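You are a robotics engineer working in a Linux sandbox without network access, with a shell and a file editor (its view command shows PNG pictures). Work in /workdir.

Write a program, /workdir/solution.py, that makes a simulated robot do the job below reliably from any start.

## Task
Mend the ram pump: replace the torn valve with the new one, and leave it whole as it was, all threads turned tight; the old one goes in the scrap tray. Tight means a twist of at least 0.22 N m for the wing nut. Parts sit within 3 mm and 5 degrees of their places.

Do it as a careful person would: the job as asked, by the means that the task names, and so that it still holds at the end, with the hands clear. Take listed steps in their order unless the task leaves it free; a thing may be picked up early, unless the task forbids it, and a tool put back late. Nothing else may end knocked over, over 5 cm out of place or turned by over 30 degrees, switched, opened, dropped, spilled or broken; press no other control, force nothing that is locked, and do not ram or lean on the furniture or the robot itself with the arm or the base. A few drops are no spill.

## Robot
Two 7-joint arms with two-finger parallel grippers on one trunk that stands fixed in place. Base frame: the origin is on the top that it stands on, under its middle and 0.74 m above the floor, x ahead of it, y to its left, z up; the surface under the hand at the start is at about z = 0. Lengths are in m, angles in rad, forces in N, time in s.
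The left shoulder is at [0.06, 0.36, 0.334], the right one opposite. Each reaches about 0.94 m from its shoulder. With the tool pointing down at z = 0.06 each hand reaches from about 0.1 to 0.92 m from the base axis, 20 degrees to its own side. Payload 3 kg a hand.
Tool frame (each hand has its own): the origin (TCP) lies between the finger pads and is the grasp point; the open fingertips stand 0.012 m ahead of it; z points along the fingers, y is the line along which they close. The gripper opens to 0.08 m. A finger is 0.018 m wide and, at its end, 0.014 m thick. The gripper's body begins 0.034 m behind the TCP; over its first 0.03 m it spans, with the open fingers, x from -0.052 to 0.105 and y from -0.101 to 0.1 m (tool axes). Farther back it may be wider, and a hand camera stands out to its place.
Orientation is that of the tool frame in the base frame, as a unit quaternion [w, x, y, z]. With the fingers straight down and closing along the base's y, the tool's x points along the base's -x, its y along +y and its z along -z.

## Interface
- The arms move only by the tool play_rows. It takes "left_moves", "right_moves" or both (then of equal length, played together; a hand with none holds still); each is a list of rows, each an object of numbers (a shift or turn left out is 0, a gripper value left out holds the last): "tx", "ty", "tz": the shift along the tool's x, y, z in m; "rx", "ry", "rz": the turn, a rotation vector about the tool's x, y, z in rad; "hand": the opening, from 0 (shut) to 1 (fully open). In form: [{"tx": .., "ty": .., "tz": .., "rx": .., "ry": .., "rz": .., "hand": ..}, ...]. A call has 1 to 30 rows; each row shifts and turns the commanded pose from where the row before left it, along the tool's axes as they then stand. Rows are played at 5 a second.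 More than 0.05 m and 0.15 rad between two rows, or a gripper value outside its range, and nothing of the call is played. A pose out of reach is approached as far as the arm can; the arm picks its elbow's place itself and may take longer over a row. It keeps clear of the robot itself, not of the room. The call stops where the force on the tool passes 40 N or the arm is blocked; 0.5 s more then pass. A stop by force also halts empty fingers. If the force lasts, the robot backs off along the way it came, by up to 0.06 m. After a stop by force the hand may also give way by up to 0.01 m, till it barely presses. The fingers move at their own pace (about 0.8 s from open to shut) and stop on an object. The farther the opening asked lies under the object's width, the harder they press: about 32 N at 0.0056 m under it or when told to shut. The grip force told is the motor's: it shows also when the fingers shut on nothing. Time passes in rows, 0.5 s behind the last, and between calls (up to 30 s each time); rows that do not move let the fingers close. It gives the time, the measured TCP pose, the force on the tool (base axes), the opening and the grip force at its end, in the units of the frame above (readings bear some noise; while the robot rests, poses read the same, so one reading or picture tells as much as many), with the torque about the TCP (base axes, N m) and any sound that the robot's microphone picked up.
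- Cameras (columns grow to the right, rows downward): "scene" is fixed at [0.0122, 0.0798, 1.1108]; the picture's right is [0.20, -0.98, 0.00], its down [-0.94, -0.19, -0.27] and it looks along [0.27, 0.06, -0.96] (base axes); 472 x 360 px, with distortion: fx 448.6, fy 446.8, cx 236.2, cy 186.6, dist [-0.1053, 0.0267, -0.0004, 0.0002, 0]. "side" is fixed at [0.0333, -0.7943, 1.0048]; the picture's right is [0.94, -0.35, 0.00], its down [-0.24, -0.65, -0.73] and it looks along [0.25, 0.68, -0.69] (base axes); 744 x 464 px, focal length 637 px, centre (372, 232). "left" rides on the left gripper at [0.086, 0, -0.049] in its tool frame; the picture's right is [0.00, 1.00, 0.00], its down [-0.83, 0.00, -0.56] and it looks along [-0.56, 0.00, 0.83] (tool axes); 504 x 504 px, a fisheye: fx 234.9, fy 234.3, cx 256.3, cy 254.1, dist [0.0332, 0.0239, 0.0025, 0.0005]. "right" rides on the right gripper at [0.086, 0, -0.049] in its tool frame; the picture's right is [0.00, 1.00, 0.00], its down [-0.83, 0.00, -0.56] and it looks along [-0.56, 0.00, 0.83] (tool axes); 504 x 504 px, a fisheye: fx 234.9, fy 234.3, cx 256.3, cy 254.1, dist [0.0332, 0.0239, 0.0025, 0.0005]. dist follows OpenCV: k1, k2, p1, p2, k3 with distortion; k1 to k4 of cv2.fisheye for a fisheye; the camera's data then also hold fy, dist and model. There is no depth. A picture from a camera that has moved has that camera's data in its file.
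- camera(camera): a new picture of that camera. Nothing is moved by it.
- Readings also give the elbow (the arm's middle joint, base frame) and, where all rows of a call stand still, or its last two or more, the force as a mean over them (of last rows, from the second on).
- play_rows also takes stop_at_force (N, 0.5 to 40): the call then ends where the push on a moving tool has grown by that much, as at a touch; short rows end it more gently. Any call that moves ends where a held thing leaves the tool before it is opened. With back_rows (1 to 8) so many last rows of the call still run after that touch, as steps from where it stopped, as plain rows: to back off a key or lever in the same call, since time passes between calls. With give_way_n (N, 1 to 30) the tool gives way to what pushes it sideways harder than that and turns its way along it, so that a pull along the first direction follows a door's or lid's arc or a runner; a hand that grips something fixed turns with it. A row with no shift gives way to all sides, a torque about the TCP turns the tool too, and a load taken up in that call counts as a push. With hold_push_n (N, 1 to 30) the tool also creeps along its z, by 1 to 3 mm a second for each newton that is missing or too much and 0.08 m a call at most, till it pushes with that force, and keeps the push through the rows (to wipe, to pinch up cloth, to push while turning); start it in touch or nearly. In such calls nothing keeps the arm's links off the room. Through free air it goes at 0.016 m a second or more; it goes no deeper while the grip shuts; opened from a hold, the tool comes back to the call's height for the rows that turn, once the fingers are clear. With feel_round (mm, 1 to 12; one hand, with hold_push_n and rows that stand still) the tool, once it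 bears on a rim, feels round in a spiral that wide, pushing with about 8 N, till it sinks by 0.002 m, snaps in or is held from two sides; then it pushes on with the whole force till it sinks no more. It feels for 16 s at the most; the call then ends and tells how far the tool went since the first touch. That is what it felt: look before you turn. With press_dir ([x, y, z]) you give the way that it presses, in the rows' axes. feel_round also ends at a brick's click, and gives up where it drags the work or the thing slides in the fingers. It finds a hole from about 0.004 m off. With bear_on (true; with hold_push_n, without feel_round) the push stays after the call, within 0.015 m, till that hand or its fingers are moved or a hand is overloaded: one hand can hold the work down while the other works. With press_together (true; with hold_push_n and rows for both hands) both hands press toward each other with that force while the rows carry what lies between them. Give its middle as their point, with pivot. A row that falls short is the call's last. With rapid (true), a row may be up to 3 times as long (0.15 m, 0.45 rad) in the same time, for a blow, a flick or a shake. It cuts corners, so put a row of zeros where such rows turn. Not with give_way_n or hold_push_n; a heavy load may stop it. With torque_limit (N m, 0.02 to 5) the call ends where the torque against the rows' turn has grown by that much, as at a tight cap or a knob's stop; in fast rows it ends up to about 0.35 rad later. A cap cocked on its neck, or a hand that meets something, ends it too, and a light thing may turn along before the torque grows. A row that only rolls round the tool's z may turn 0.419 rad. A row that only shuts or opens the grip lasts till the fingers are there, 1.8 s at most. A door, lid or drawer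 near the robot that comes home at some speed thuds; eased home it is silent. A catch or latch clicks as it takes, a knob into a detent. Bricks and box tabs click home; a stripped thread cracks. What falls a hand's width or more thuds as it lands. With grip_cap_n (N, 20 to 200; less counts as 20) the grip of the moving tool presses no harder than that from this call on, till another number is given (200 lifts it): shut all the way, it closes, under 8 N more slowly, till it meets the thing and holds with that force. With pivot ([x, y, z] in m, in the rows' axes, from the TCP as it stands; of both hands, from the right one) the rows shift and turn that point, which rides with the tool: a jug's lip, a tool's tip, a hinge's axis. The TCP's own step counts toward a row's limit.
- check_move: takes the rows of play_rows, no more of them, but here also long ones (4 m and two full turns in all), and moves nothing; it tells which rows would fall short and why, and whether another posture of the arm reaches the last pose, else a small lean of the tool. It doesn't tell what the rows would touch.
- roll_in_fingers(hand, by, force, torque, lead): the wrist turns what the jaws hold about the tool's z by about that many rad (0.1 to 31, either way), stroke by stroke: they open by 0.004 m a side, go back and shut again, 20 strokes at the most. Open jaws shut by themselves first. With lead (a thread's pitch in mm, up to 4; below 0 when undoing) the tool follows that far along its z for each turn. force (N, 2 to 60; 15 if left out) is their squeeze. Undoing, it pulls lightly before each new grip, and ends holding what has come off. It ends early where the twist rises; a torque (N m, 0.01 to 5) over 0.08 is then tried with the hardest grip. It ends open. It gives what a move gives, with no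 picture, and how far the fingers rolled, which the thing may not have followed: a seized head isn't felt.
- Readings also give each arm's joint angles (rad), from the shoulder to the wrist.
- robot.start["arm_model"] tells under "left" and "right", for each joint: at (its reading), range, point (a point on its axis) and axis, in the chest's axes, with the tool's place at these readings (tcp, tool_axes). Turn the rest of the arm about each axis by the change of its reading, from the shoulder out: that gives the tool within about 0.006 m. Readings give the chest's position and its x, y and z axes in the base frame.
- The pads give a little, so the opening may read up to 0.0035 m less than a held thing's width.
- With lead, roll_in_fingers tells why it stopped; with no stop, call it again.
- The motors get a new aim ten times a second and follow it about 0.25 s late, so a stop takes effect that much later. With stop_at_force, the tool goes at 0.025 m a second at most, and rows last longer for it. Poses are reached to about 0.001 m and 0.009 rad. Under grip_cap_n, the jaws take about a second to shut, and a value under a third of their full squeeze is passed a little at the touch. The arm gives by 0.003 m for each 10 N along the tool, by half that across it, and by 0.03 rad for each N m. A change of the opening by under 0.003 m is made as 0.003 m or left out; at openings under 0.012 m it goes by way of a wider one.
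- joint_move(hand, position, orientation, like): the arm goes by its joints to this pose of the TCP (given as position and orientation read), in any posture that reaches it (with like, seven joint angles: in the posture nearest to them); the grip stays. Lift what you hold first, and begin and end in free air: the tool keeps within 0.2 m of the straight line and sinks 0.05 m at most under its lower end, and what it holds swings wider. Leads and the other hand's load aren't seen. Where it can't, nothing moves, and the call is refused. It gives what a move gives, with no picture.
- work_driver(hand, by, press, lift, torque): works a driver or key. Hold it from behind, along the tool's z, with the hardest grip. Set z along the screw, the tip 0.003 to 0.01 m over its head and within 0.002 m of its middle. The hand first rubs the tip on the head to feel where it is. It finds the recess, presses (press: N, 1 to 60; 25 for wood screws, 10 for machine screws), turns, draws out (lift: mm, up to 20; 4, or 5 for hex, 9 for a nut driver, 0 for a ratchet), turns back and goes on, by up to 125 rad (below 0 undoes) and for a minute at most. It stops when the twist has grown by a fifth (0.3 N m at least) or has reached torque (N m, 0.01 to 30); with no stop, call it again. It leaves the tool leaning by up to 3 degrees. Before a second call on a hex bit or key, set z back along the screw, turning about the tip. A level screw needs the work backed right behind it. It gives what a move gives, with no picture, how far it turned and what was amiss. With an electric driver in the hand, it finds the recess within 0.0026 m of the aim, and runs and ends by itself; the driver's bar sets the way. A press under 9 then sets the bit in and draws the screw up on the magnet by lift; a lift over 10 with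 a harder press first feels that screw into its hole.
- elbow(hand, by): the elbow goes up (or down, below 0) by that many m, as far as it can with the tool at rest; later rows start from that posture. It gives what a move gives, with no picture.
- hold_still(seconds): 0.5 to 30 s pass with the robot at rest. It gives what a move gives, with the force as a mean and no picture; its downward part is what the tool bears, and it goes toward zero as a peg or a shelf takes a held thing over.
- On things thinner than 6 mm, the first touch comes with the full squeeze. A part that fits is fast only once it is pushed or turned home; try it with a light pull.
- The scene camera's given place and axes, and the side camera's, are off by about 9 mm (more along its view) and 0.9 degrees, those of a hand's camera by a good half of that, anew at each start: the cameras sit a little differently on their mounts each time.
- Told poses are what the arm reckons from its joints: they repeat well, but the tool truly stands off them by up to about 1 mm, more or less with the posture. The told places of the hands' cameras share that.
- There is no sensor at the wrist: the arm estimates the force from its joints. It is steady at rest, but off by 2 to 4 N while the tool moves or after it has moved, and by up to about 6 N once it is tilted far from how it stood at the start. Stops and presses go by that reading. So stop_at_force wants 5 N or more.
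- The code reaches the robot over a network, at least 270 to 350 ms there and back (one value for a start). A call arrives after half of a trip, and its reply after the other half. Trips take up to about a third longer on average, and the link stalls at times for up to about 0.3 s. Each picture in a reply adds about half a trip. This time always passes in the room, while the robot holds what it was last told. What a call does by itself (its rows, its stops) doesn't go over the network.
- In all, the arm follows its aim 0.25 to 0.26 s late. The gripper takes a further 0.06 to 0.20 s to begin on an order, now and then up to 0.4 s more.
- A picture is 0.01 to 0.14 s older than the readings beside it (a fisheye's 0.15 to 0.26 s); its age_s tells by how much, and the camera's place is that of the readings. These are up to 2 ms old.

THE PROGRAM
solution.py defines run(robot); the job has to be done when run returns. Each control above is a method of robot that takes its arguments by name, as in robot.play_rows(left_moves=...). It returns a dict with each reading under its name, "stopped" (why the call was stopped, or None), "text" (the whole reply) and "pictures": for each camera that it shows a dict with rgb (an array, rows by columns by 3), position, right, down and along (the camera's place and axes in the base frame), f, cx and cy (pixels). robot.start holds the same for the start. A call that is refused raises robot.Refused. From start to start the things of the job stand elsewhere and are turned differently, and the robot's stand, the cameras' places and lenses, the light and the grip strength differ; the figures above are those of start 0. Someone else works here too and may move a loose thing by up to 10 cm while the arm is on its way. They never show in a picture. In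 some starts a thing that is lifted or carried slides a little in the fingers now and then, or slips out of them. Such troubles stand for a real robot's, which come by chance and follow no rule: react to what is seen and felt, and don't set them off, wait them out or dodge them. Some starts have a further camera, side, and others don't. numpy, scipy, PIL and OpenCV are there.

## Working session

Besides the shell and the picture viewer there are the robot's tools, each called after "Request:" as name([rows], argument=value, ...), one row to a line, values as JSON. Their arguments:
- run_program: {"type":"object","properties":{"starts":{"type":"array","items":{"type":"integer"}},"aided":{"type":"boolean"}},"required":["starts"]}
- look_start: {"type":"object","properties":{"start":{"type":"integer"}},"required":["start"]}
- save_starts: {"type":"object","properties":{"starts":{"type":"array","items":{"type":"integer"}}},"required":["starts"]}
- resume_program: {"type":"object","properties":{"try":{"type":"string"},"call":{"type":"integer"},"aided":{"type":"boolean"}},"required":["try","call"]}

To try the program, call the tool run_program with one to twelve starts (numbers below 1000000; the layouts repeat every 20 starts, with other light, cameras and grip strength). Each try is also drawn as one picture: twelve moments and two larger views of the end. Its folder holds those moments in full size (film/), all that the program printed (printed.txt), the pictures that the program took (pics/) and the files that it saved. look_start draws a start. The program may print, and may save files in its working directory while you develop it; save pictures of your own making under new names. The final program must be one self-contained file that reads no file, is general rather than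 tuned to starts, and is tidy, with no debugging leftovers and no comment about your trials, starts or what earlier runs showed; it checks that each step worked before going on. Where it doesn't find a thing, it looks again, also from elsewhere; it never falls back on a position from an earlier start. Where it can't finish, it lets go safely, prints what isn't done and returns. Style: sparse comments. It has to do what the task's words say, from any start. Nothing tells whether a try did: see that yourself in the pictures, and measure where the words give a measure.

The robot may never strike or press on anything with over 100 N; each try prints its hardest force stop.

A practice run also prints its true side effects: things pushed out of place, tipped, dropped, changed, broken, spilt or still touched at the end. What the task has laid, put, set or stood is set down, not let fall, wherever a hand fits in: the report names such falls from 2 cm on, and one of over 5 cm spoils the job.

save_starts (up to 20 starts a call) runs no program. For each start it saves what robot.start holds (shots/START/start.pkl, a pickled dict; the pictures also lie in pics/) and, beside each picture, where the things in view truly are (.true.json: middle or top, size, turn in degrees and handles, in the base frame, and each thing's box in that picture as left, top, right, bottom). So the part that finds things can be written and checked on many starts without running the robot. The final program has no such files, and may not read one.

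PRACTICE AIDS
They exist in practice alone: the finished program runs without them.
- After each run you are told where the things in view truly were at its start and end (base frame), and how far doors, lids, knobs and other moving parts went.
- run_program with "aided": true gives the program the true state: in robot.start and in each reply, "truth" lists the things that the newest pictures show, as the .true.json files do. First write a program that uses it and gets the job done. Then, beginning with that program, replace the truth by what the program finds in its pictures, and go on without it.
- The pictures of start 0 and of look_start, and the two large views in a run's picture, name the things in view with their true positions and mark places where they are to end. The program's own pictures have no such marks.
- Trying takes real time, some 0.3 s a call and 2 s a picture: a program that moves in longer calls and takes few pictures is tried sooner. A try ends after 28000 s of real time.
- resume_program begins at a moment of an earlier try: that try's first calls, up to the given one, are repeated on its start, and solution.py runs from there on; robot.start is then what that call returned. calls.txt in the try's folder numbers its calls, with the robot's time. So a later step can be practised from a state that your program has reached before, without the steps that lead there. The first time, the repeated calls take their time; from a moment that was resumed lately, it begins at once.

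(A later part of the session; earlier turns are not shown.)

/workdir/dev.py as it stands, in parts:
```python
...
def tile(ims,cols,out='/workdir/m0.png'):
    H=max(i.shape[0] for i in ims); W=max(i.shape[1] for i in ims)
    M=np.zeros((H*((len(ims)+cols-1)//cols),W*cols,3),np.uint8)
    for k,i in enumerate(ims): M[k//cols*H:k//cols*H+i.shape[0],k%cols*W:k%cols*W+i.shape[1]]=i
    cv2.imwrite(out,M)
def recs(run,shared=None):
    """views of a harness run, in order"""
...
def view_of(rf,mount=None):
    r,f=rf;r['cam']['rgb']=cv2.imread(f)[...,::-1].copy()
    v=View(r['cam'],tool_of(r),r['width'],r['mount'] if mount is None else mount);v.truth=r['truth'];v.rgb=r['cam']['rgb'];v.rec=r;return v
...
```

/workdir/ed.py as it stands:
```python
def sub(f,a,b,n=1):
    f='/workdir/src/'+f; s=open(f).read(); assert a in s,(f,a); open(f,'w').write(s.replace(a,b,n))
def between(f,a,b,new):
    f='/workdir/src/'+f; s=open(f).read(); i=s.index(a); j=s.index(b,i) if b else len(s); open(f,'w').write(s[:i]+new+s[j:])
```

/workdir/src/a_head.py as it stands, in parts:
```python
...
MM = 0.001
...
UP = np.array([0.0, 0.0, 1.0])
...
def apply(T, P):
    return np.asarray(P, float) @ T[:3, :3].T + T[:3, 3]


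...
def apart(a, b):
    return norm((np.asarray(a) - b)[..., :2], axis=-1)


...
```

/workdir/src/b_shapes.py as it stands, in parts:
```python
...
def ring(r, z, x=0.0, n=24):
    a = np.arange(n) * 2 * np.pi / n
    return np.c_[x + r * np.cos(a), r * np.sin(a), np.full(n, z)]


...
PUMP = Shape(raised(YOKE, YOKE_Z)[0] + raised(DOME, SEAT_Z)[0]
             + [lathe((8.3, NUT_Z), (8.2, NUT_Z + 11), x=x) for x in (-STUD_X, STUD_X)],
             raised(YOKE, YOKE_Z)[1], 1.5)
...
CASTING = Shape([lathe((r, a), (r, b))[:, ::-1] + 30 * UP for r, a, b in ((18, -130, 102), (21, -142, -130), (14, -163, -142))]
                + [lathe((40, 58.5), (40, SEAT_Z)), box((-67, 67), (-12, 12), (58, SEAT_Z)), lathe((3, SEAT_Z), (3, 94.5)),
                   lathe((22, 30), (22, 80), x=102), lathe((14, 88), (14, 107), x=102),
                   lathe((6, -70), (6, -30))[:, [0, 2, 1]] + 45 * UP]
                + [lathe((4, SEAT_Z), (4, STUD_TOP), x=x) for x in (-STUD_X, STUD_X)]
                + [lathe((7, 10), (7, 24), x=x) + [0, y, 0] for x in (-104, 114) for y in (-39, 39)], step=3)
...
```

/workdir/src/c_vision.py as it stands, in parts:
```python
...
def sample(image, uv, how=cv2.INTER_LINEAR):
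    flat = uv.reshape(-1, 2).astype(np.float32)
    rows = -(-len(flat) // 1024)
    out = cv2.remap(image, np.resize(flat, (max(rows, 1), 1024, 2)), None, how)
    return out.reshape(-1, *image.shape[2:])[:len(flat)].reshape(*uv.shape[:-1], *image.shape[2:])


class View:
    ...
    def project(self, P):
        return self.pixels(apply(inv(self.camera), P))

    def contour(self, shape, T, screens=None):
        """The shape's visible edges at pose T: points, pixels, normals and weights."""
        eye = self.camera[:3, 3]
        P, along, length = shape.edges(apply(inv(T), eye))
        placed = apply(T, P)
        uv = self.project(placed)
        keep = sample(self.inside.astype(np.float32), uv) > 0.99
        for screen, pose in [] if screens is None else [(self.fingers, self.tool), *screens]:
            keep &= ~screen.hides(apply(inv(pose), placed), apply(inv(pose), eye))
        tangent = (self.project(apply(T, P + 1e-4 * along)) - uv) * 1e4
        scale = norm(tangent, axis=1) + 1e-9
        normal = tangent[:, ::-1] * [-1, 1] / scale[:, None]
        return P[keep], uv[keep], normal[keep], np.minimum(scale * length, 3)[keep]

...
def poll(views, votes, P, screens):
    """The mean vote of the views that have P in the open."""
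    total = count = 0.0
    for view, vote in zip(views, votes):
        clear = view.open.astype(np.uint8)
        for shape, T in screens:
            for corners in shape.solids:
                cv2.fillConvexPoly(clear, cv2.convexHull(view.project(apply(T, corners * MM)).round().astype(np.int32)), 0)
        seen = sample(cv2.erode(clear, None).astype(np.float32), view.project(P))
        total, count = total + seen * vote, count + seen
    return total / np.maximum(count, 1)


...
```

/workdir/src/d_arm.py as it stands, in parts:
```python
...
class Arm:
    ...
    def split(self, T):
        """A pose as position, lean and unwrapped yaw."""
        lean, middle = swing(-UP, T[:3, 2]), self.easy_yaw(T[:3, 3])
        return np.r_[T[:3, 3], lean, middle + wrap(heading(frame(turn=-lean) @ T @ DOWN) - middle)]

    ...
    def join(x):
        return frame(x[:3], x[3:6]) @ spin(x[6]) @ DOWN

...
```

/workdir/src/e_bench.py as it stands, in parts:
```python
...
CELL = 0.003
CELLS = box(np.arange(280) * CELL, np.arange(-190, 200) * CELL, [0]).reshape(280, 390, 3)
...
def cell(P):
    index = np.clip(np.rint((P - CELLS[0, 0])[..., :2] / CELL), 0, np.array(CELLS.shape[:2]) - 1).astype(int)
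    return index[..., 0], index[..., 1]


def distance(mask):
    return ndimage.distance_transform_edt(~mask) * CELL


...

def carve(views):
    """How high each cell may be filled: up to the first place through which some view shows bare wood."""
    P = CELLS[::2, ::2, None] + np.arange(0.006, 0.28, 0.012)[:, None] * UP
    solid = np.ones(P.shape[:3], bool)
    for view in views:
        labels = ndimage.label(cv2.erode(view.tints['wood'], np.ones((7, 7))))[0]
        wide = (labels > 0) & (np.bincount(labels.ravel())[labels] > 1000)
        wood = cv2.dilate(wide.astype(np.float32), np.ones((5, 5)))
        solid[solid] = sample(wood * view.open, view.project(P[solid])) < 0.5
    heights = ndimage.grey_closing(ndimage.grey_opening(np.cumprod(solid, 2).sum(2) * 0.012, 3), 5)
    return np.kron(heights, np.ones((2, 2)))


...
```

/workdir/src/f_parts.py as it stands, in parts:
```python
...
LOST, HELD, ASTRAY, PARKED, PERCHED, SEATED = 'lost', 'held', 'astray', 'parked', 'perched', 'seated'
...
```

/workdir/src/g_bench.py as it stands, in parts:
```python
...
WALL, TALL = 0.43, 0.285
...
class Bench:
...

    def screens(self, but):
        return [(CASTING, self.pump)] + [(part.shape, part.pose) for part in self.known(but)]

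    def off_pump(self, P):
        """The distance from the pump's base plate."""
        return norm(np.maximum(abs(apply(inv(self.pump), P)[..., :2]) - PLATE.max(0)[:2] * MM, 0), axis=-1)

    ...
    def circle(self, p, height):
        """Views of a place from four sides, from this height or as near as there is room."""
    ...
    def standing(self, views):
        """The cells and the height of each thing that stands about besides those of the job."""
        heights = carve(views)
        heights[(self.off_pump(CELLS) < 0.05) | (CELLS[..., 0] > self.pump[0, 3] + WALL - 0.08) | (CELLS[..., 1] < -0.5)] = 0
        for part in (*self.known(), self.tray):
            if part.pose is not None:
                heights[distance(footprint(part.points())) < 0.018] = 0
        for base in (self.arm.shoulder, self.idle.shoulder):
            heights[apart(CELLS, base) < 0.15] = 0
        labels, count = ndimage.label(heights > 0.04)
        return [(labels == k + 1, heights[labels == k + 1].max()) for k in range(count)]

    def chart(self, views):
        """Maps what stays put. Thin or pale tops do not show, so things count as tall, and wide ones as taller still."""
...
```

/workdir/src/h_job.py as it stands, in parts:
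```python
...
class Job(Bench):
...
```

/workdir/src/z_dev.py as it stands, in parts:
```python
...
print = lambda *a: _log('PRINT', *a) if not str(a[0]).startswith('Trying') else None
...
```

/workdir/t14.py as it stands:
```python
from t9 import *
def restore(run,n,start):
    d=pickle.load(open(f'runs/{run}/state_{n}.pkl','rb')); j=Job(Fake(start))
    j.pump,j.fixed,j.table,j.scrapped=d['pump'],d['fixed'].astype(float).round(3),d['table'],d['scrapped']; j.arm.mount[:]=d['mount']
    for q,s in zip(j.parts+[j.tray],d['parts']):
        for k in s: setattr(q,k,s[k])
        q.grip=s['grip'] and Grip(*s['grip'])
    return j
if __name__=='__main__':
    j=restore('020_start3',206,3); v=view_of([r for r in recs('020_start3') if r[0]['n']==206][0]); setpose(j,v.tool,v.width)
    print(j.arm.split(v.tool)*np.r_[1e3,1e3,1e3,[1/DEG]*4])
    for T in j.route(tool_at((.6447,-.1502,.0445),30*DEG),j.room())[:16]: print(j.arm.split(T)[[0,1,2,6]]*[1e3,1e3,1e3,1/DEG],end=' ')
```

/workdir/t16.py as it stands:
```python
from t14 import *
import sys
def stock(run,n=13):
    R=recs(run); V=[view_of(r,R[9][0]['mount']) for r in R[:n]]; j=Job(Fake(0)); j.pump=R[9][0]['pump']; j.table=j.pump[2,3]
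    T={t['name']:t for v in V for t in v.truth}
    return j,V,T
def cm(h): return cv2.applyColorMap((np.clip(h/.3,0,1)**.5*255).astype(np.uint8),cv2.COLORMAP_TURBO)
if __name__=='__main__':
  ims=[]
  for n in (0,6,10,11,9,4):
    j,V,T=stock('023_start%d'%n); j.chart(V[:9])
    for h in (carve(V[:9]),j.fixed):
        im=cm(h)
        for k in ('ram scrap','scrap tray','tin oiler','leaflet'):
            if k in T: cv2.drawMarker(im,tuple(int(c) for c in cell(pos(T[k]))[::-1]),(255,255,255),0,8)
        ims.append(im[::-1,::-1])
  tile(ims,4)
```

View /workdir/runs/048_start219/film.png

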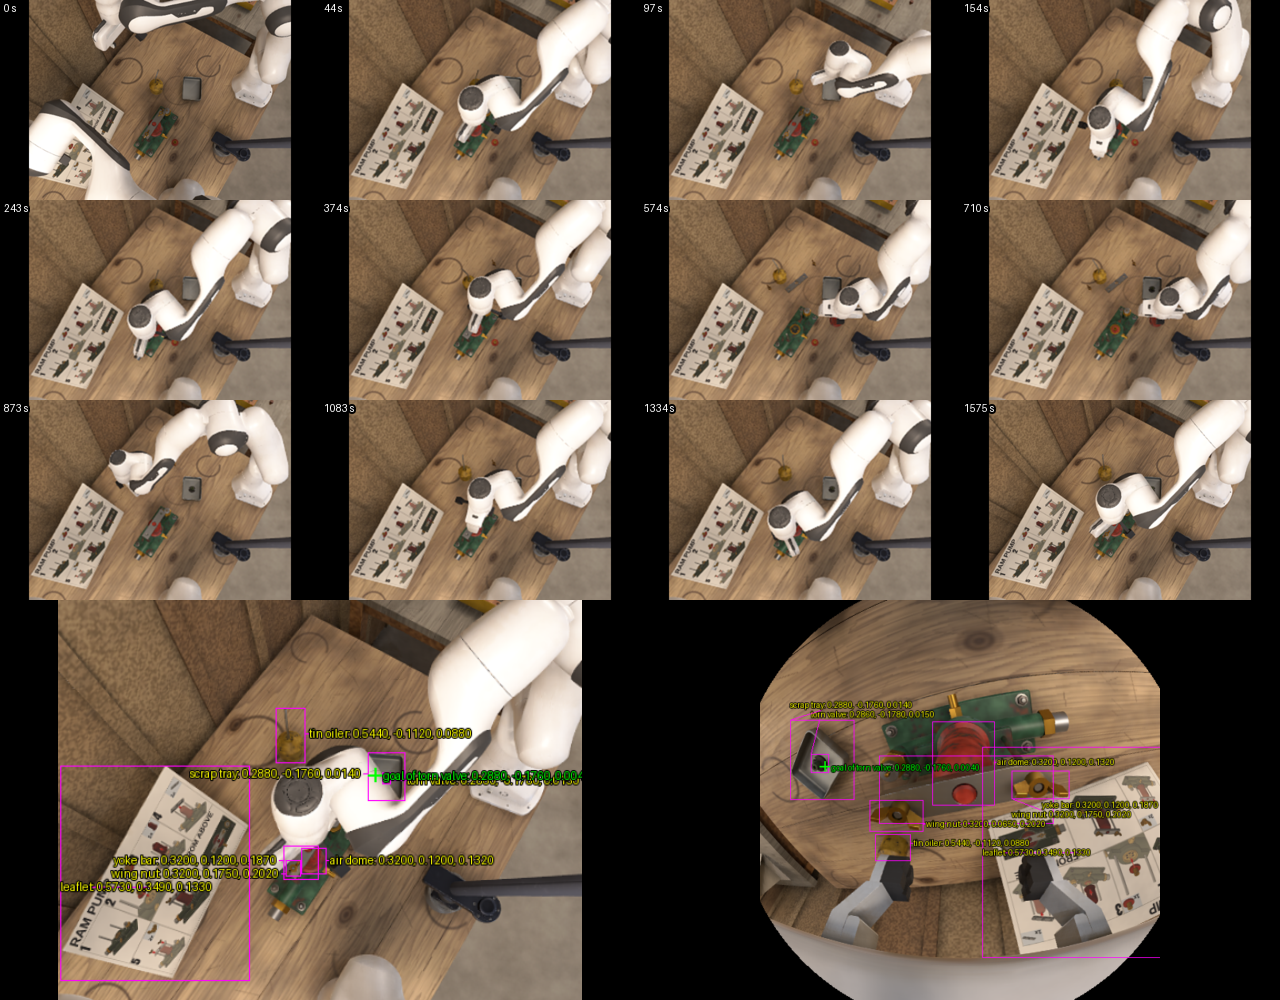

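```bash
cd /workdir && cat > t54.py <<'E'
from t16 import *
run=sys.argv[1]
R=recs(run); k=[i for i,r in enumerate(R) if 'take_stock' not in r[0]['stack']][0]
V=[view_of(r,R[k][0]['mount']) for r in R[:k]]
n=min(int(f.split('_')[-1][:-4]) for f in glob.glob(f'runs/{run}/state_*'))
j=restore(run,n,0)
ims=[cm(carve(V))[::-1,::-1],cm(j.fixed)[::-1,::-1]]
for v in (V[0],V[3]):
    ims.append(v.rgb[:400,60:450,::-1])
    m=np.dstack([v.tints['grey'],v.tints['wood'],v.tints['brass']])*255
    ims.append(m[:400,60:450].astype(np.uint8))
tile(ims,3)
for b,h in j.standing(V): print(CELLS[b].mean(0)*1e3,b.sum(),h*1e3)
E
python3 t54.py 048_start219
```

```text
[  5. -35.   0.] 24 48.0
[13. 33.  0.] 132 276.0
[571. 379.   0.] 9880 276.0
```

View /workdir/m0.png

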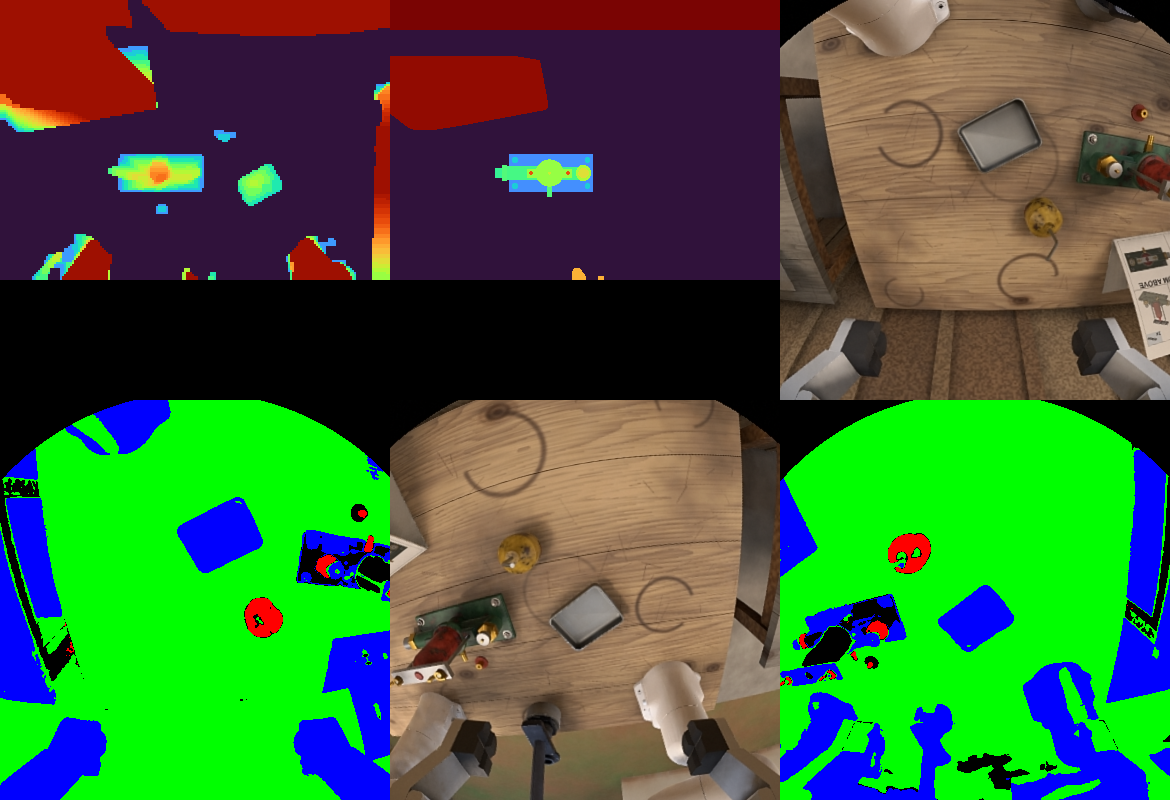

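```bash
cd /workdir && cat > t55.py <<'E'
from t16 import *
run=sys.argv[1]; c=np.array(eval(sys.argv[2]))
R=recs(run); k=[i for i,r in enumerate(R) if 'take_stock' not in r[0]['stack']][0]
V=[view_of(r,R[k][0]['mount']) for r in R[:k]]
P=c+np.vstack([ring(r,z,n=12) for r in (0,10,20) for z in (6,18,30,42)])*MM
ims=[]
for i,view in enumerate(V):
    labels = ndimage.label(cv2.erode(view.tints['wood'], np.ones((7, 7))))[0]
    wide = (labels > 0) & (np.bincount(labels.ravel())[labels] > 1000)
    wood = cv2.dilate(wide.astype(np.float32), np.ones((5, 5)))
    f=(sample(wood*view.open,view.project(P))>.5).mean(); print(i,'%.2f'%f,end='; ')
    if f>0.05:
        uv=view.project(P).astype(int); im=view.rgb[...,::-1].copy(); m=im.copy(); m[(wood*view.open)>0]=(0,200,0)
        for u,v in uv: cv2.circle(m,(int(u),int(v)),0,(0,0,255),-1)
        x,y=np.clip(uv.mean(0).astype(int)-70,0,504-140)
        ims+=[cv2.resize(a[y:y+140,x:x+140],None,fx=2,fy=2) for a in (im,m)]
tile(ims,4)
E
python3 t55.py 048_start219 "(0.45,-0.08,0)"
```

```text
0 0.00; 1 0.00; 2 0.00; 3 0.00; 4 0.00; 5 0.00; 6 0.00; 7 0.00; 8 0.00; 9 0.00; 10 0.00; 11 0.00; 12 0.70; 13 0.00; 14 0.00; 15 0.00; 16 0.00; 
```

View /workdir/m0.png

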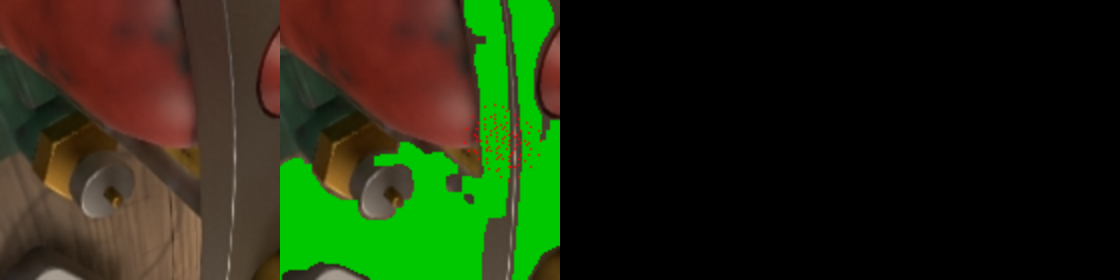

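```bash
cd /workdir && cat > t56.py <<'E'
from t16 import *
import os
P=CELLS[::2, ::2, None] + np.arange(0.006, 0.28, 0.012)[:, None] * UP
def votes(view,screens):
    labels = ndimage.label(cv2.erode(view.tints['wood'], np.ones((7, 7))))[0]
    wide = (labels > 0) & (np.bincount(labels.ravel())[labels] > 1000)
    wood = cv2.dilate(wide.astype(np.float32), np.ones((5, 5)))*view.open
    w2=wood.copy()
    for shape,T in screens:
        for corners in shape.solids:
            cv2.fillConvexPoly(w2, cv2.convexHull(view.project(apply(T, corners * MM)).round().astype(np.int32)), 0)
    uv=view.project(P)
    return sample(wood,uv)>=.5,sample(w2,uv)>=.5
def hts(solid):
    h = ndimage.grey_closing(ndimage.grey_opening(np.cumprod(solid, 2).sum(2) * 0.012, 3), 5)
    return np.kron(h, np.ones((2, 2)))
runs=[d[5:] for d in sorted(glob.glob('runs/04[4578]_start*'))][int(sys.argv[1])::2]
for run in runs:
    R=recs(run); ks=[i for i,r in enumerate(R) if 'take_stock' not in r[0]['stack']]
    if not ks or not glob.glob(f'runs/{run}/state_*'): continue
    k=ks[0]; V=[view_of(r,R[k][0]['mount']) for r in R[:k]]
    j=restore(run,min(int(f.split('_')[-1][:-4]) for f in glob.glob(f'runs/{run}/state_*')),0)
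    vs=[votes(v,[(PUMP,j.pump),(CASTING,j.pump)]) for v in V]
    a=np.sum([v[0] for v in vs],0); b=np.sum([v[1] for v in vs],0); b4=np.sum([v[1] for v in vs[:4]],0)
    oil=j.pump[:3,3]*[1,1,0]+[.13,-.2,0]; out=[]
    for solid in (a<1,b<1,b<2,(b+b4)<2):
        Job.standing.__globals__['carve']=lambda views:hts(solid); j.chart(V)
        f=j.fixed; near=apart(CELLS,oil)<.1
        o=(f>=.18)&near&(j.off_pump(CELLS)>0); cover=distance(~o)[cell(oil)]
        tall=(f==TALL).sum()*CELL**2*1e4; other=((f==.19)&~near).sum()*CELL**2*1e4
        out.append('%2.0f/%2.0f %3.0f %3.0f'%(cover*1e3,np.sqrt(o.sum()/np.pi)*3,tall,other))
    print(run[-3:],len(V),' | '.join(out),flush=True)
E
(python3 t56.py 0 > o0.txt & python3 t56.py 1 > o1.txt; wait); cat o0.txt o1.txt | sort
```

```text
160 17 38/39 971   0 | 38/39 971   0 | 39/41 997   0 | 39/41 974   0
162 17 34/39 729   0 | 34/39 729   0 | 36/40 767 140 | 36/40 752   0
163 17 36/40 985   8 | 36/40 985   8 | 40/42 1198   0 | 36/40 986   8
164 17 31/36 713   0 | 37/42 714   0 | 40/42 729   0 | 37/42 717   0
165 17 35/40 666   0 | 35/40 666   0 | 38/41 689   0 | 39/41 671   0
168 17 40/42 896   0 | 40/42 896   0 | 40/42 932   0 | 40/42 901   0
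169 17 37/39 672   0 | 37/39 672   0 | 35/40 790   0 | 35/40 672   0
170 17 23/34 958   0 | 34/38 958   0 | 40/42 994   0 | 40/42 963   0
172 17 36/39 1041   0 | 36/39 1076   0 | 39/41 1152   0 | 39/41 1090   0
173 17 35/40 349   0 | 35/40 349   0 | 38/41 526   0 | 38/41 351   0
174 17 34/39 693   8 | 34/39 693   8 | 35/39 803  58 | 35/39 771   8
175 17 36/40 607   0 | 36/40 607   0 | 36/40 703   0 | 36/40 607   0
176 17 40/42 507   0 | 40/42 507   0 | 39/42 517   0 | 39/42 510   0
177 17 38/40 667   5 | 38/40 667   5 | 40/42 688   0 | 39/41 673   8
178 17 38/40 1120   0 | 38/40 1120   0 | 39/41 1154   0 | 39/41 1126   0
179 17 30/37 895   0 | 36/39 911   0 | 39/41 925   0 | 37/41 915   0
181 17 37/39 811   0 | 37/39 811   0 | 38/40 846   0 | 38/39 812   0
186 17 35/38 629   0 | 35/38 629   0 | 39/40 649   0 | 39/40 635   0
187 17 37/40 808 109 | 37/40 808 109 | 37/40 947   0 | 37/40 896   0
191 17 39/41 758   0 | 39/41 758   0 | 39/42 807   0 | 39/41 794   0
200 17 24/35 881   0 | 34/38 881   0 | 40/42 943   0 | 38/39 887   0
201 17 35/40 822   0 | 35/40 822   0 | 38/40 852   0 | 38/40 823   0
202 17 37/39 728   0 | 37/39 728   0 | 39/40 760   0 | 39/40 744   0
203 17 40/42 1055 110 | 40/42 1055 110 | 40/42 1210  10 | 40/42 1070 110
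204 17  6/25 709   0 | 39/41 709   0 | 42/43 723   0 | 40/41 716   0
205 17 23/33 673   0 | 36/39 673   0 | 38/41 696   0 | 38/41 679   0
206 17 37/39 640   0 | 37/39 640   0 | 36/40 653   0 | 36/40 643   0
207 17 39/40 378  33 | 39/40 378  33 | 35/41 928   0 | 35/41 482  31
208 17 39/41 891   0 | 39/41 891   0 | 40/42 926   0 | 39/41 895   0
209 17 33/38 575   0 | 33/38 575   0 | 36/39 846   0 | 34/38 726   0
210 17 35/39 985   0 | 35/39 985   0 | 35/41 1008   0 | 35/40 994   0
211 17 37/41 690  41 | 37/41 690  41 | 38/42 809   0 | 37/41 748  41
212 17 39/39 1148   0 | 39/39 1148   0 | 37/42 1157   0 | 37/42 1149   0
213 17 35/39 517   0 | 35/39 517   0 | 35/41 588   0 | 34/41 519   0
214 17 34/39 729  21 | 34/39 729  21 | 36/40 855  34 | 36/40 815   5
215 17 38/40 649   0 | 38/40 649   0 | 39/41 748   0 | 39/41 649  62
216 17 40/41 503   0 | 40/41 503   0 | 36/42 512   0 | 39/42 503   0
217 17 38/41 646   5 | 38/41 646   5 | 38/41 705   0 | 38/41 647  62
218 17 37/39 1079  14 | 37/39 1079  14 | 36/42 1149   0 | 37/41 1087  14
219 17  0/ 0 911   0 | 36/39 911   0 | 37/40 921   0 | 37/40 915   0
220 17 38/40 964   0 | 38/40 971   0 | 36/42 998  16 | 36/42 980  16
221 17 38/40 795   0 | 38/40 795   0 | 39/41 837   0 | 39/41 800   0
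222 17 37/40 740  52 | 37/40 740  52 | 37/41 805  87 | 38/40 779  52
223 17 36/41 1160   0 | 36/41 1166   0 | 40/42 1226   0 | 36/41 1169   0
```

```bash
cd /workdir && cat > e1.py <<'E'
from ed import *
sub('c_vision.py',"""    def contour(self, shape, T, screens=None):""","""    def clear(self, screens):
        \"\"\"The part of the picture that is covered neither by the hand nor by these things.\"\"\"
        mask = self.open.astype(np.float32)
        for shape, T in screens:
            for corners in shape.solids:
                cv2.fillConvexPoly(mask, cv2.convexHull(self.project(apply(T, corners * MM)).round().astype(np.int32)), 0)
        return cv2.erode(mask, None)

    def contour(self, shape, T, screens=None):""")
between('c_vision.py',"        clear = view.open.astype(np.uint8)\n","        total, count = total + seen","        seen = sample(view.clear(screens), view.project(P))\n")
between('e_bench.py',"def carve(views):","    return np.kron",'''def carve(views, screens):
    """How high each cell may be filled: up to the first place through which bare wood shows. Low views count less."""
    P = CELLS[::2, ::2, None] + np.arange(0.006, 0.28, 0.012)[:, None] * UP
    doubt = np.ones(P.shape[:3])
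    for view in views:
        labels = ndimage.label(cv2.erode(view.tints['wood'], np.ones((7, 7))))[0]
        wide = (labels > 0) & (np.bincount(labels.ravel())[labels] > 1000)
        wood = cv2.dilate(wide.astype(np.float32), np.ones((5, 5))) * view.clear(screens)
        left = doubt > 0
        doubt[left] -= (sample(wood, view.project(P[left])) > 0.5) * view.tool[2, 3] / 0.37
    heights = ndimage.grey_closing(ndimage.grey_opening(np.cumprod(doubt > 0, 2).sum(2) * 0.012, 3), 5)
''')
sub('g_bench.py',"heights = carve(views)","heights = carve(views, self.screens())")
sub('g_bench.py',"def screens(self, but):","def screens(self, but=None):")
E
python3 e1.py; cat > t57.py <<'E'
from t16 import *
runs=[d[5:] for d in sorted(glob.glob('runs/04[4578]_start*'))][int(sys.argv[1])::2]
for run in runs:
    R=recs(run); ks=[i for i,r in enumerate(R) if 'take_stock' not in r[0]['stack']]
    if not ks or not glob.glob(f'runs/{run}/state_*'): continue
    k=ks[0]; V=[view_of(r,R[k][0]['mount']) for r in R[:k]]
    j=restore(run,min(int(f.split('_')[-1][:-4]) for f in glob.glob(f'runs/{run}/state_*')),0)
    oil=j.pump[:3,3]*[1,1,0]+[.13,-.2,0]; out=[]; old=j.fixed; keep=j.tray.pose,j.fresh.pose,j.fresh.state
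    for n in (9,17):
        j.tray.pose,j.fresh.pose,j.fresh.state=(None,None,LOST) if n==9 else keep
        j.chart(V[:n])
        f=j.fixed; near=apart(CELLS,oil)<.1
        o=(f>=.18)&near&(j.off_pump(CELLS)>0); cover=distance(~o)[cell(oil)]
        tall=(f==TALL).sum()*CELL**2*1e4; other=((f==.19)&~near).sum()*CELL**2*1e4
        out.append('%2.0f/%2.0f %3.0f %3.0f'%(cover*1e3,np.sqrt(o.sum()/np.pi)*3,tall,other))
    print(run[-3:],' | '.join(out),'old %.0f'%((old==TALL).sum()*CELL**2*1e4),flush=True)
E
(python3 t57.py 0 > o0.txt & python3 t57.py 1 > o1.txt; wait); cat o0.txt o1.txt | sort | paste - -;  awk '($1>=465 && $1<=484) || ($1>=655 && $1<=700)' runs/048_start223/log.txt | cut -c1-260;  awk '($1>=955 && $1<=1000)' runs/048_start221/log.txt | cut -c1-200
```

```text
160 39/41 972   0 | 39/41 972   0 old 1428	162 39/41 749   0 | 39/41 747   0 old 1183
163 36/40 987   8 | 36/40 987   8 old 2036	164 37/42 717   0 | 37/42 717   0 old 1766
165 39/41 673   0 | 39/41 671   0 old 1683	168 39/42 903   0 | 39/42 903   0 old 1354
169 36/41 672   0 | 35/40 672   0 old 2288	170 35/41 964   0 | 35/40 963   0 old 2571
172 38/41 1097   0 | 39/41 1097   0 old 1041	173 36/42 446   0 | 38/41 349   0 old 346
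174 36/42 890   8 | 35/39 769   8 old 693	175 36/41 703   0 | 36/40 607   0 old 607
176 39/44 608   0 | 39/42 507   0 old 506	177 39/41 786   8 | 39/41 673   8 old 667
178 39/41 1124   0 | 39/41 1124   0 old 1119	179 39/41 913   0 | 39/41 913   0 old 895
181 39/41 921   0 | 38/39 814   0 old 810	186 39/42 741   0 | 39/40 636   0 old 629
187 38/41 1000   0 | 37/41 895   0 old 809	191 39/41 799   0 | 39/41 794   0 old 759
200 38/39 887   0 | 38/39 887   0 old 881	201 41/41 931   0 | 38/40 822   0 old 819
202 39/40 744   0 | 39/40 744   0 old 728	203 40/42 1073 110 | 40/42 1073 110 old 1055
204 40/41 715   0 | 40/41 715   0 old 710	205 38/41 680   0 | 38/41 680   0 old 671
206 39/42 751   0 | 36/40 644   0 old 639	207 35/41 999  31 | 35/41 488  31 old 380
208 38/42 895   0 | 37/42 895   0 old 889	209 35/40 726   0 | 34/38 726   0 old 575
210 35/41 994   4 | 35/41 994   0 old 985	211 37/41 1000  41 | 37/41 747  41 old 690
212 41/42 1154   0 | 38/41 1148   0 old 1147	213 34/41 634   0 | 34/41 521   0 old 518
214 36/43 971   5 | 36/40 810   5 old 727	215 39/42 747  62 | 39/41 649  62 old 648
216 39/43 601   0 | 39/42 503   0 old 503	217 38/41 757  62 | 38/41 646  62 old 646
218 37/41 1083  14 | 37/41 1083  14 old 1079	219 37/40 915   0 | 37/40 915   0 old 911
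220 36/42 980   9 | 36/42 980   9 old 963	221 41/43 900   0 | 39/41 796   0 old 795
222 38/41 773   0 | 38/40 773   0 old 740	223 36/41 1169   0 | 36/41 1169   0 old 1170
 471  668   locate True q0.56 at (117.8 -158.9 34.3 y-67 t93.7) TRUE-est [ 0.3 -0.6  0.7] tilt 94/94
 471  668  hunt (117.8 -158.9 34.3 y-67 t93.7) astray TRUE-est [ 0.3 -0.6  0.7] tilt 94/94
 471  668  J [ 39 -41  97 294  69  55  83]
 471  668  > pick_up air dome
 472  668   choose [150.7 -76.4  31.4 -39.   15.6   0.   68.3] open 80 db 0.3
 478  680   confirm air dome q0.57 TRUE-est [ 0.1 -0.5  0.7] tilt 94/94
 481  683   confirm air dome q0.58 TRUE-est [-0.1 -0.4  0.7] tilt 94/94
 482  687   . {'stop_at_force': 8} z42.3 F [0.5, 0.7, 4.1] Mz 0.08 w 0.08 stopped in row 14 TOUCH
 482  687   !! TROUBLE in pick_up : the fingers met something at the air dome | q0.58 tool (154.4 -68.3 42.2 y-112 t137.9) w 0.08 [ 22  63  90 245 -51 114  46]
 482  687  > recover 
 484  689  J [ 21  60  96 238 -44 123  42]
 484  689  > hunt air dome
 658  922   locate True q0.56 at (117.8 -159.2 33.7 y-68 t93.6) TRUE-est [ 0.2 -0.2  1.1] tilt 94/94
 658  922  hunt (117.8 -159.2 33.7 y-68 t93.6) astray TRUE-est [ 0.2 -0.2  1.1] tilt 94/94
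 658  922  J [ 82 -29  44 296  27  45 112]
 658  922  > pick_up air dome
 659  922   choose [150.8 -76.7  31.1 -39.   15.6   0.   68.2] open 80 db 0.3
 659  922   > drag air dome
 660  922    choose [ 122.5 -123.4   75.6  -21.2   21.2    0.    45. ] open 0 db -2.4
 664  941    . {'stop_at_force': 6} z75.7 F [1.1, 2.6, 0.8] Mz 0.12 w 0.0 stopped in row 27 TOUCH
 665  946    . {'hold_push_n': 7, 'press_dir': [np.float64(-0.49638365361449693), np.float64(0.001433542699878776), np.float64(0.8681020754379353)]} z74.0 F [-1.7, -2.2, 5.0] Mz -0.06 w 0.0 
 667  950  J [ 81   3  36 267  22  94  21]
 667  950  > hunt air dome
 671  954   !! MOVED scrap tray [259. -93.  14.] [265. -91.  14.]
 683  968   locate True q0.56 at (143.8 -123.3 33.3 y-104 t93.6) TRUE-est [-0.2 -0.4  0.6] tilt 94/94
 683  968  hunt (143.8 -123.3 33.3 y-104 t93.6) astray TRUE-est [-0.2 -0.4  0.6] tilt 94/94
 683  968  J [ 142  -22  -25  292  -14   44 -278]
 683  968  > pick_up air dome
 683  968   > drag air dome
 684  968    choose [ 135.9 -100.7   75.1  -15.   -26.     0.   150. ] open 0 db -2.7
 688  986    . {'stop_at_force': 6} z78.9 F [0.0, -0.3, 0.1] Mz 0.07 w 0.0 stopped in row 23 TOUCH
 689  990    . {'hold_push_n': 7, 'press_dir': [np.float64(-0.4980703286895145), np.float64(-0.006624020780613832), np.float64(0.867111336581305)]} z73.0 F [0.2, 1.4, -0.2] Mz -0.1 w 0.0057 stopped in row 12 (right hand): the force on the tool passed its limit
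 691  993  J [114 -10  30 286 -71  73 -55]
 691  993  > hunt air dome
 695  998   !! MOVED scrap tray [265. -91.  14.] [271. -91.  14.]
 955 1401   see_nut h1.34 y38.1 q0.70 TRUE-est [-0.7  0.9 -0.6] tilt 0/0
 961 1408   see_nut h2.04 y-107.2 q0.69 TRUE-est [-1.   0.9 -0.8] tilt 0/0
 966 1417   . {'torque_limit': 0.6} z207.1 F [-1.1, 0.6, 0.7] Mz 0.15 w 0.0158 stopped in row 6 (right hand): the torque grew by the amount asked
 969 1421   wrench True y-139.9 h0.80
 971 1422   see_nut h2.07 y-107.8 q0.68 TRUE-est [-1.   0.9 -1.1] tilt 0/0
 971 1422   !! TROUBLE in tighten : a wing nut has jammed | q0.68 tool (370.9 123.5 207.1 y-49 t179.9) w 0.0558 [-113  -46  208  208   52   89 -163]
 971 1422  > recover 
 973 1425  J [-106  -39  199  205   44   96 -158]
 973 1425  > hunt wing nut
 976 1432   !! UNWIND [ 42 -56  12 228   6 141  51] None
 992 1452   seen_on_pump True q0.67
 992 1452  hunt (370.9 124.2 191.4 y72 t0.5) seated TRUE-est [-1.   0.8  0.1] tilt 0/0
 992 1452  J [  12   28   91  205  -28   93 -268]
 992 1452  > tighten 
 997 1459   see_nut h0.31 y38.1 q0.65 TRUE-est [-0.7  0.9 -0.5] tilt 0/0
```

```bash
cd /workdir && awk '($1>=600 && $1<=960)' runs/048_start221/log.txt | grep -v close_on | cut -c1-130 | tail -48; grep find_pump runs/048_start221/log.txt
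```

```text
 726 1069  > fit wing nut
 735 1082   check_hold held(0.2 0.1 15.2 lean -0.0 0.1) q0.66 alt 0.66 held(1.4 -0.0 14.1 lean -0.3 0.0) ok w39.3 TRUE-est [-0.9  
 740 1089   . {'stop_at_force': 7} z214.3 F [-0.2, -0.4, 1.7] Mz 0.11 w 0.0393 stopped in row 6 TOUCH
 742 1090   check_hold held(0.4 0.2 15.4 lean -0.0 0.1) q0.69 alt 0.70 held(0.5 0.2 15.6 lean -1.0 -0.0) ok w39.0 TRUE-est [-0.8  
 742 1090   lower_home off home [-0.2  0.2  7.7] F[-0.7 -0.2  1.7]
 742 1090   > screw wing nut
 744 1095    is_free False F[ 2.8  4.9 -4. ]
 750 1102    see_nut h6.95 y100.3 q0.74 TRUE-est [-1.   0.9  0.1] tilt 0/0
 761 1118    see_nut h6.45 y-78.1 q0.74 TRUE-est [-1.   0.9  0.7] tilt 0/0
 770 1131    see_nut h5.85 y102.3 q0.73 TRUE-est [-1.   0.9  0.3] tilt 0/0
 779 1144    see_nut h5.16 y-78.9 q0.72 TRUE-est [-1.   0.9 -0.1] tilt 0/0
 790 1160    see_nut h4.75 y101.2 q0.71 TRUE-est [-1.   0.9  0.5] tilt 0/0
 798 1172    see_nut h4.16 y-76.8 q0.71 TRUE-est [-1.   0.9  0.1] tilt 0/0
 806 1184    see_nut h3.45 y102.3 q0.70 TRUE-est [-1.   0.9  0.7] tilt 0/0
 814 1198    see_nut h2.63 y-77.5 q0.70 TRUE-est [-1.   0.9  0.4] tilt 0/0
 822 1211    see_nut h2.12 y101.1 q0.70 TRUE-est [-1.   0.9 -0. ] tilt 0/0
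 831 1224    see_nut h1.54 y-77.1 q0.70 TRUE-est [-1.   0.9  0.6] tilt 0/0
 839 1238    see_nut h0.97 y102.4 q0.69 TRUE-est [-1.   0.9  0.2] tilt 0/0
 839 1238  J [  18   35   84  208  -35   85 -210]
 839 1238  > tighten 
 845 1244   see_nut h0.69 y-84.9 q0.68 TRUE-est [-0.7  0.9  0.2] tilt 0/0
 850 1253   . {'torque_limit': 0.6} z207.5 F [-5.3, -1.1, 2.4] Mz 0.02 w 0.016 
 853 1257   wrench False y-135.1 h0.71
 855 1258   see_nut h0.96 y-135.7 q0.72 TRUE-est [-0.7  0.9  0.3] tilt 0/0
 861 1267   see_nut h0.45 y102.8 q0.65 TRUE-est [-1.   0.9  0.3] tilt 0/0
 867 1277   . {'torque_limit': 0.6} z207.5 F [-2.1, -3.1, 1.3] Mz 0.13 w 0.016 
 870 1282   wrench False y38.6 h0.58
 872 1283   see_nut h0.61 y39.0 q0.71 TRUE-est [-1.   0.9  0.5] tilt 0/0
 878 1289   see_nut h1.56 y-135.6 q0.63 TRUE-est [-0.7  0.9  0.2] tilt 0/0
 883 1301   . {'torque_limit': 0.6} z207.2 F [-1.7, -2.0, 4.7] Mz 0.16 w 0.016 
 886 1305   wrench False y79.8 h0.42
 888 1306   see_nut h0.66 y80.0 q0.71 TRUE-est [-0.7  0.9 -0.4] tilt 0/0
 894 1313   see_nut h0.72 y38.9 q0.69 TRUE-est [-1.   0.9  0.5] tilt 0/0
 899 1324   . {'torque_limit': 0.6} z206.7 F [-1.0, 0.6, 0.7] Mz 0.13 w 0.016 
 903 1330   wrench False y-54.2 h0.29
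 905 1331   see_nut h0.34 y-55.0 q0.68 TRUE-est [-1.   0.9  0.8] tilt 0/0
 911 1338   see_nut h0.21 y80.7 q0.70 TRUE-est [-0.7  0.9 -0.3] tilt 0/0
 916 1347   . {'torque_limit': 0.6} z206.7 F [1.0, 3.6, 0.0] Mz 0.52 w 0.0155 
 919 1352   wrench False y5.7 h0.16
 921 1353   see_nut h0.30 y38.2 q0.68 TRUE-est [-0.7  0.9 -0.2] tilt 0/0
 927 1360   see_nut h1.32 y-52.9 q0.64 TRUE-est [-1.   0.9  0.6] tilt 0/0
 932 1373   . {'torque_limit': 0.6} z206.9 F [1.0, 2.1, 0.5] Mz 0.18 w 0.0158 stopped in row 15 (right hand): the torque grew by t
 937 1380   wrench True y-139.1 h0.21
 939 1380   see_nut h1.90 y-106.4 q0.68 TRUE-est [-1.   0.9 -0.5] tilt 0/0
 945 1386   see_nut h1.40 y37.9 q0.65 TRUE-est [-0.7  0.9 -0.4] tilt 0/0
 950 1396   . {'torque_limit': 0.6} z206.5 F [0.7, 0.4, 1.5] Mz 0.17 w 0.0158 stopped in row 6 (right hand): the torque grew by th
 953 1400   wrench True y5.2 h0.39
 955 1401   see_nut h1.34 y38.1 q0.70 TRUE-est [-0.7  0.9 -0.6] tilt 0/0
  35   52  find_pump (370.9 69.1 -0.6 y-90 t0.0) mount [ 0.1  2.5 -7.9] fingers 0.74
```

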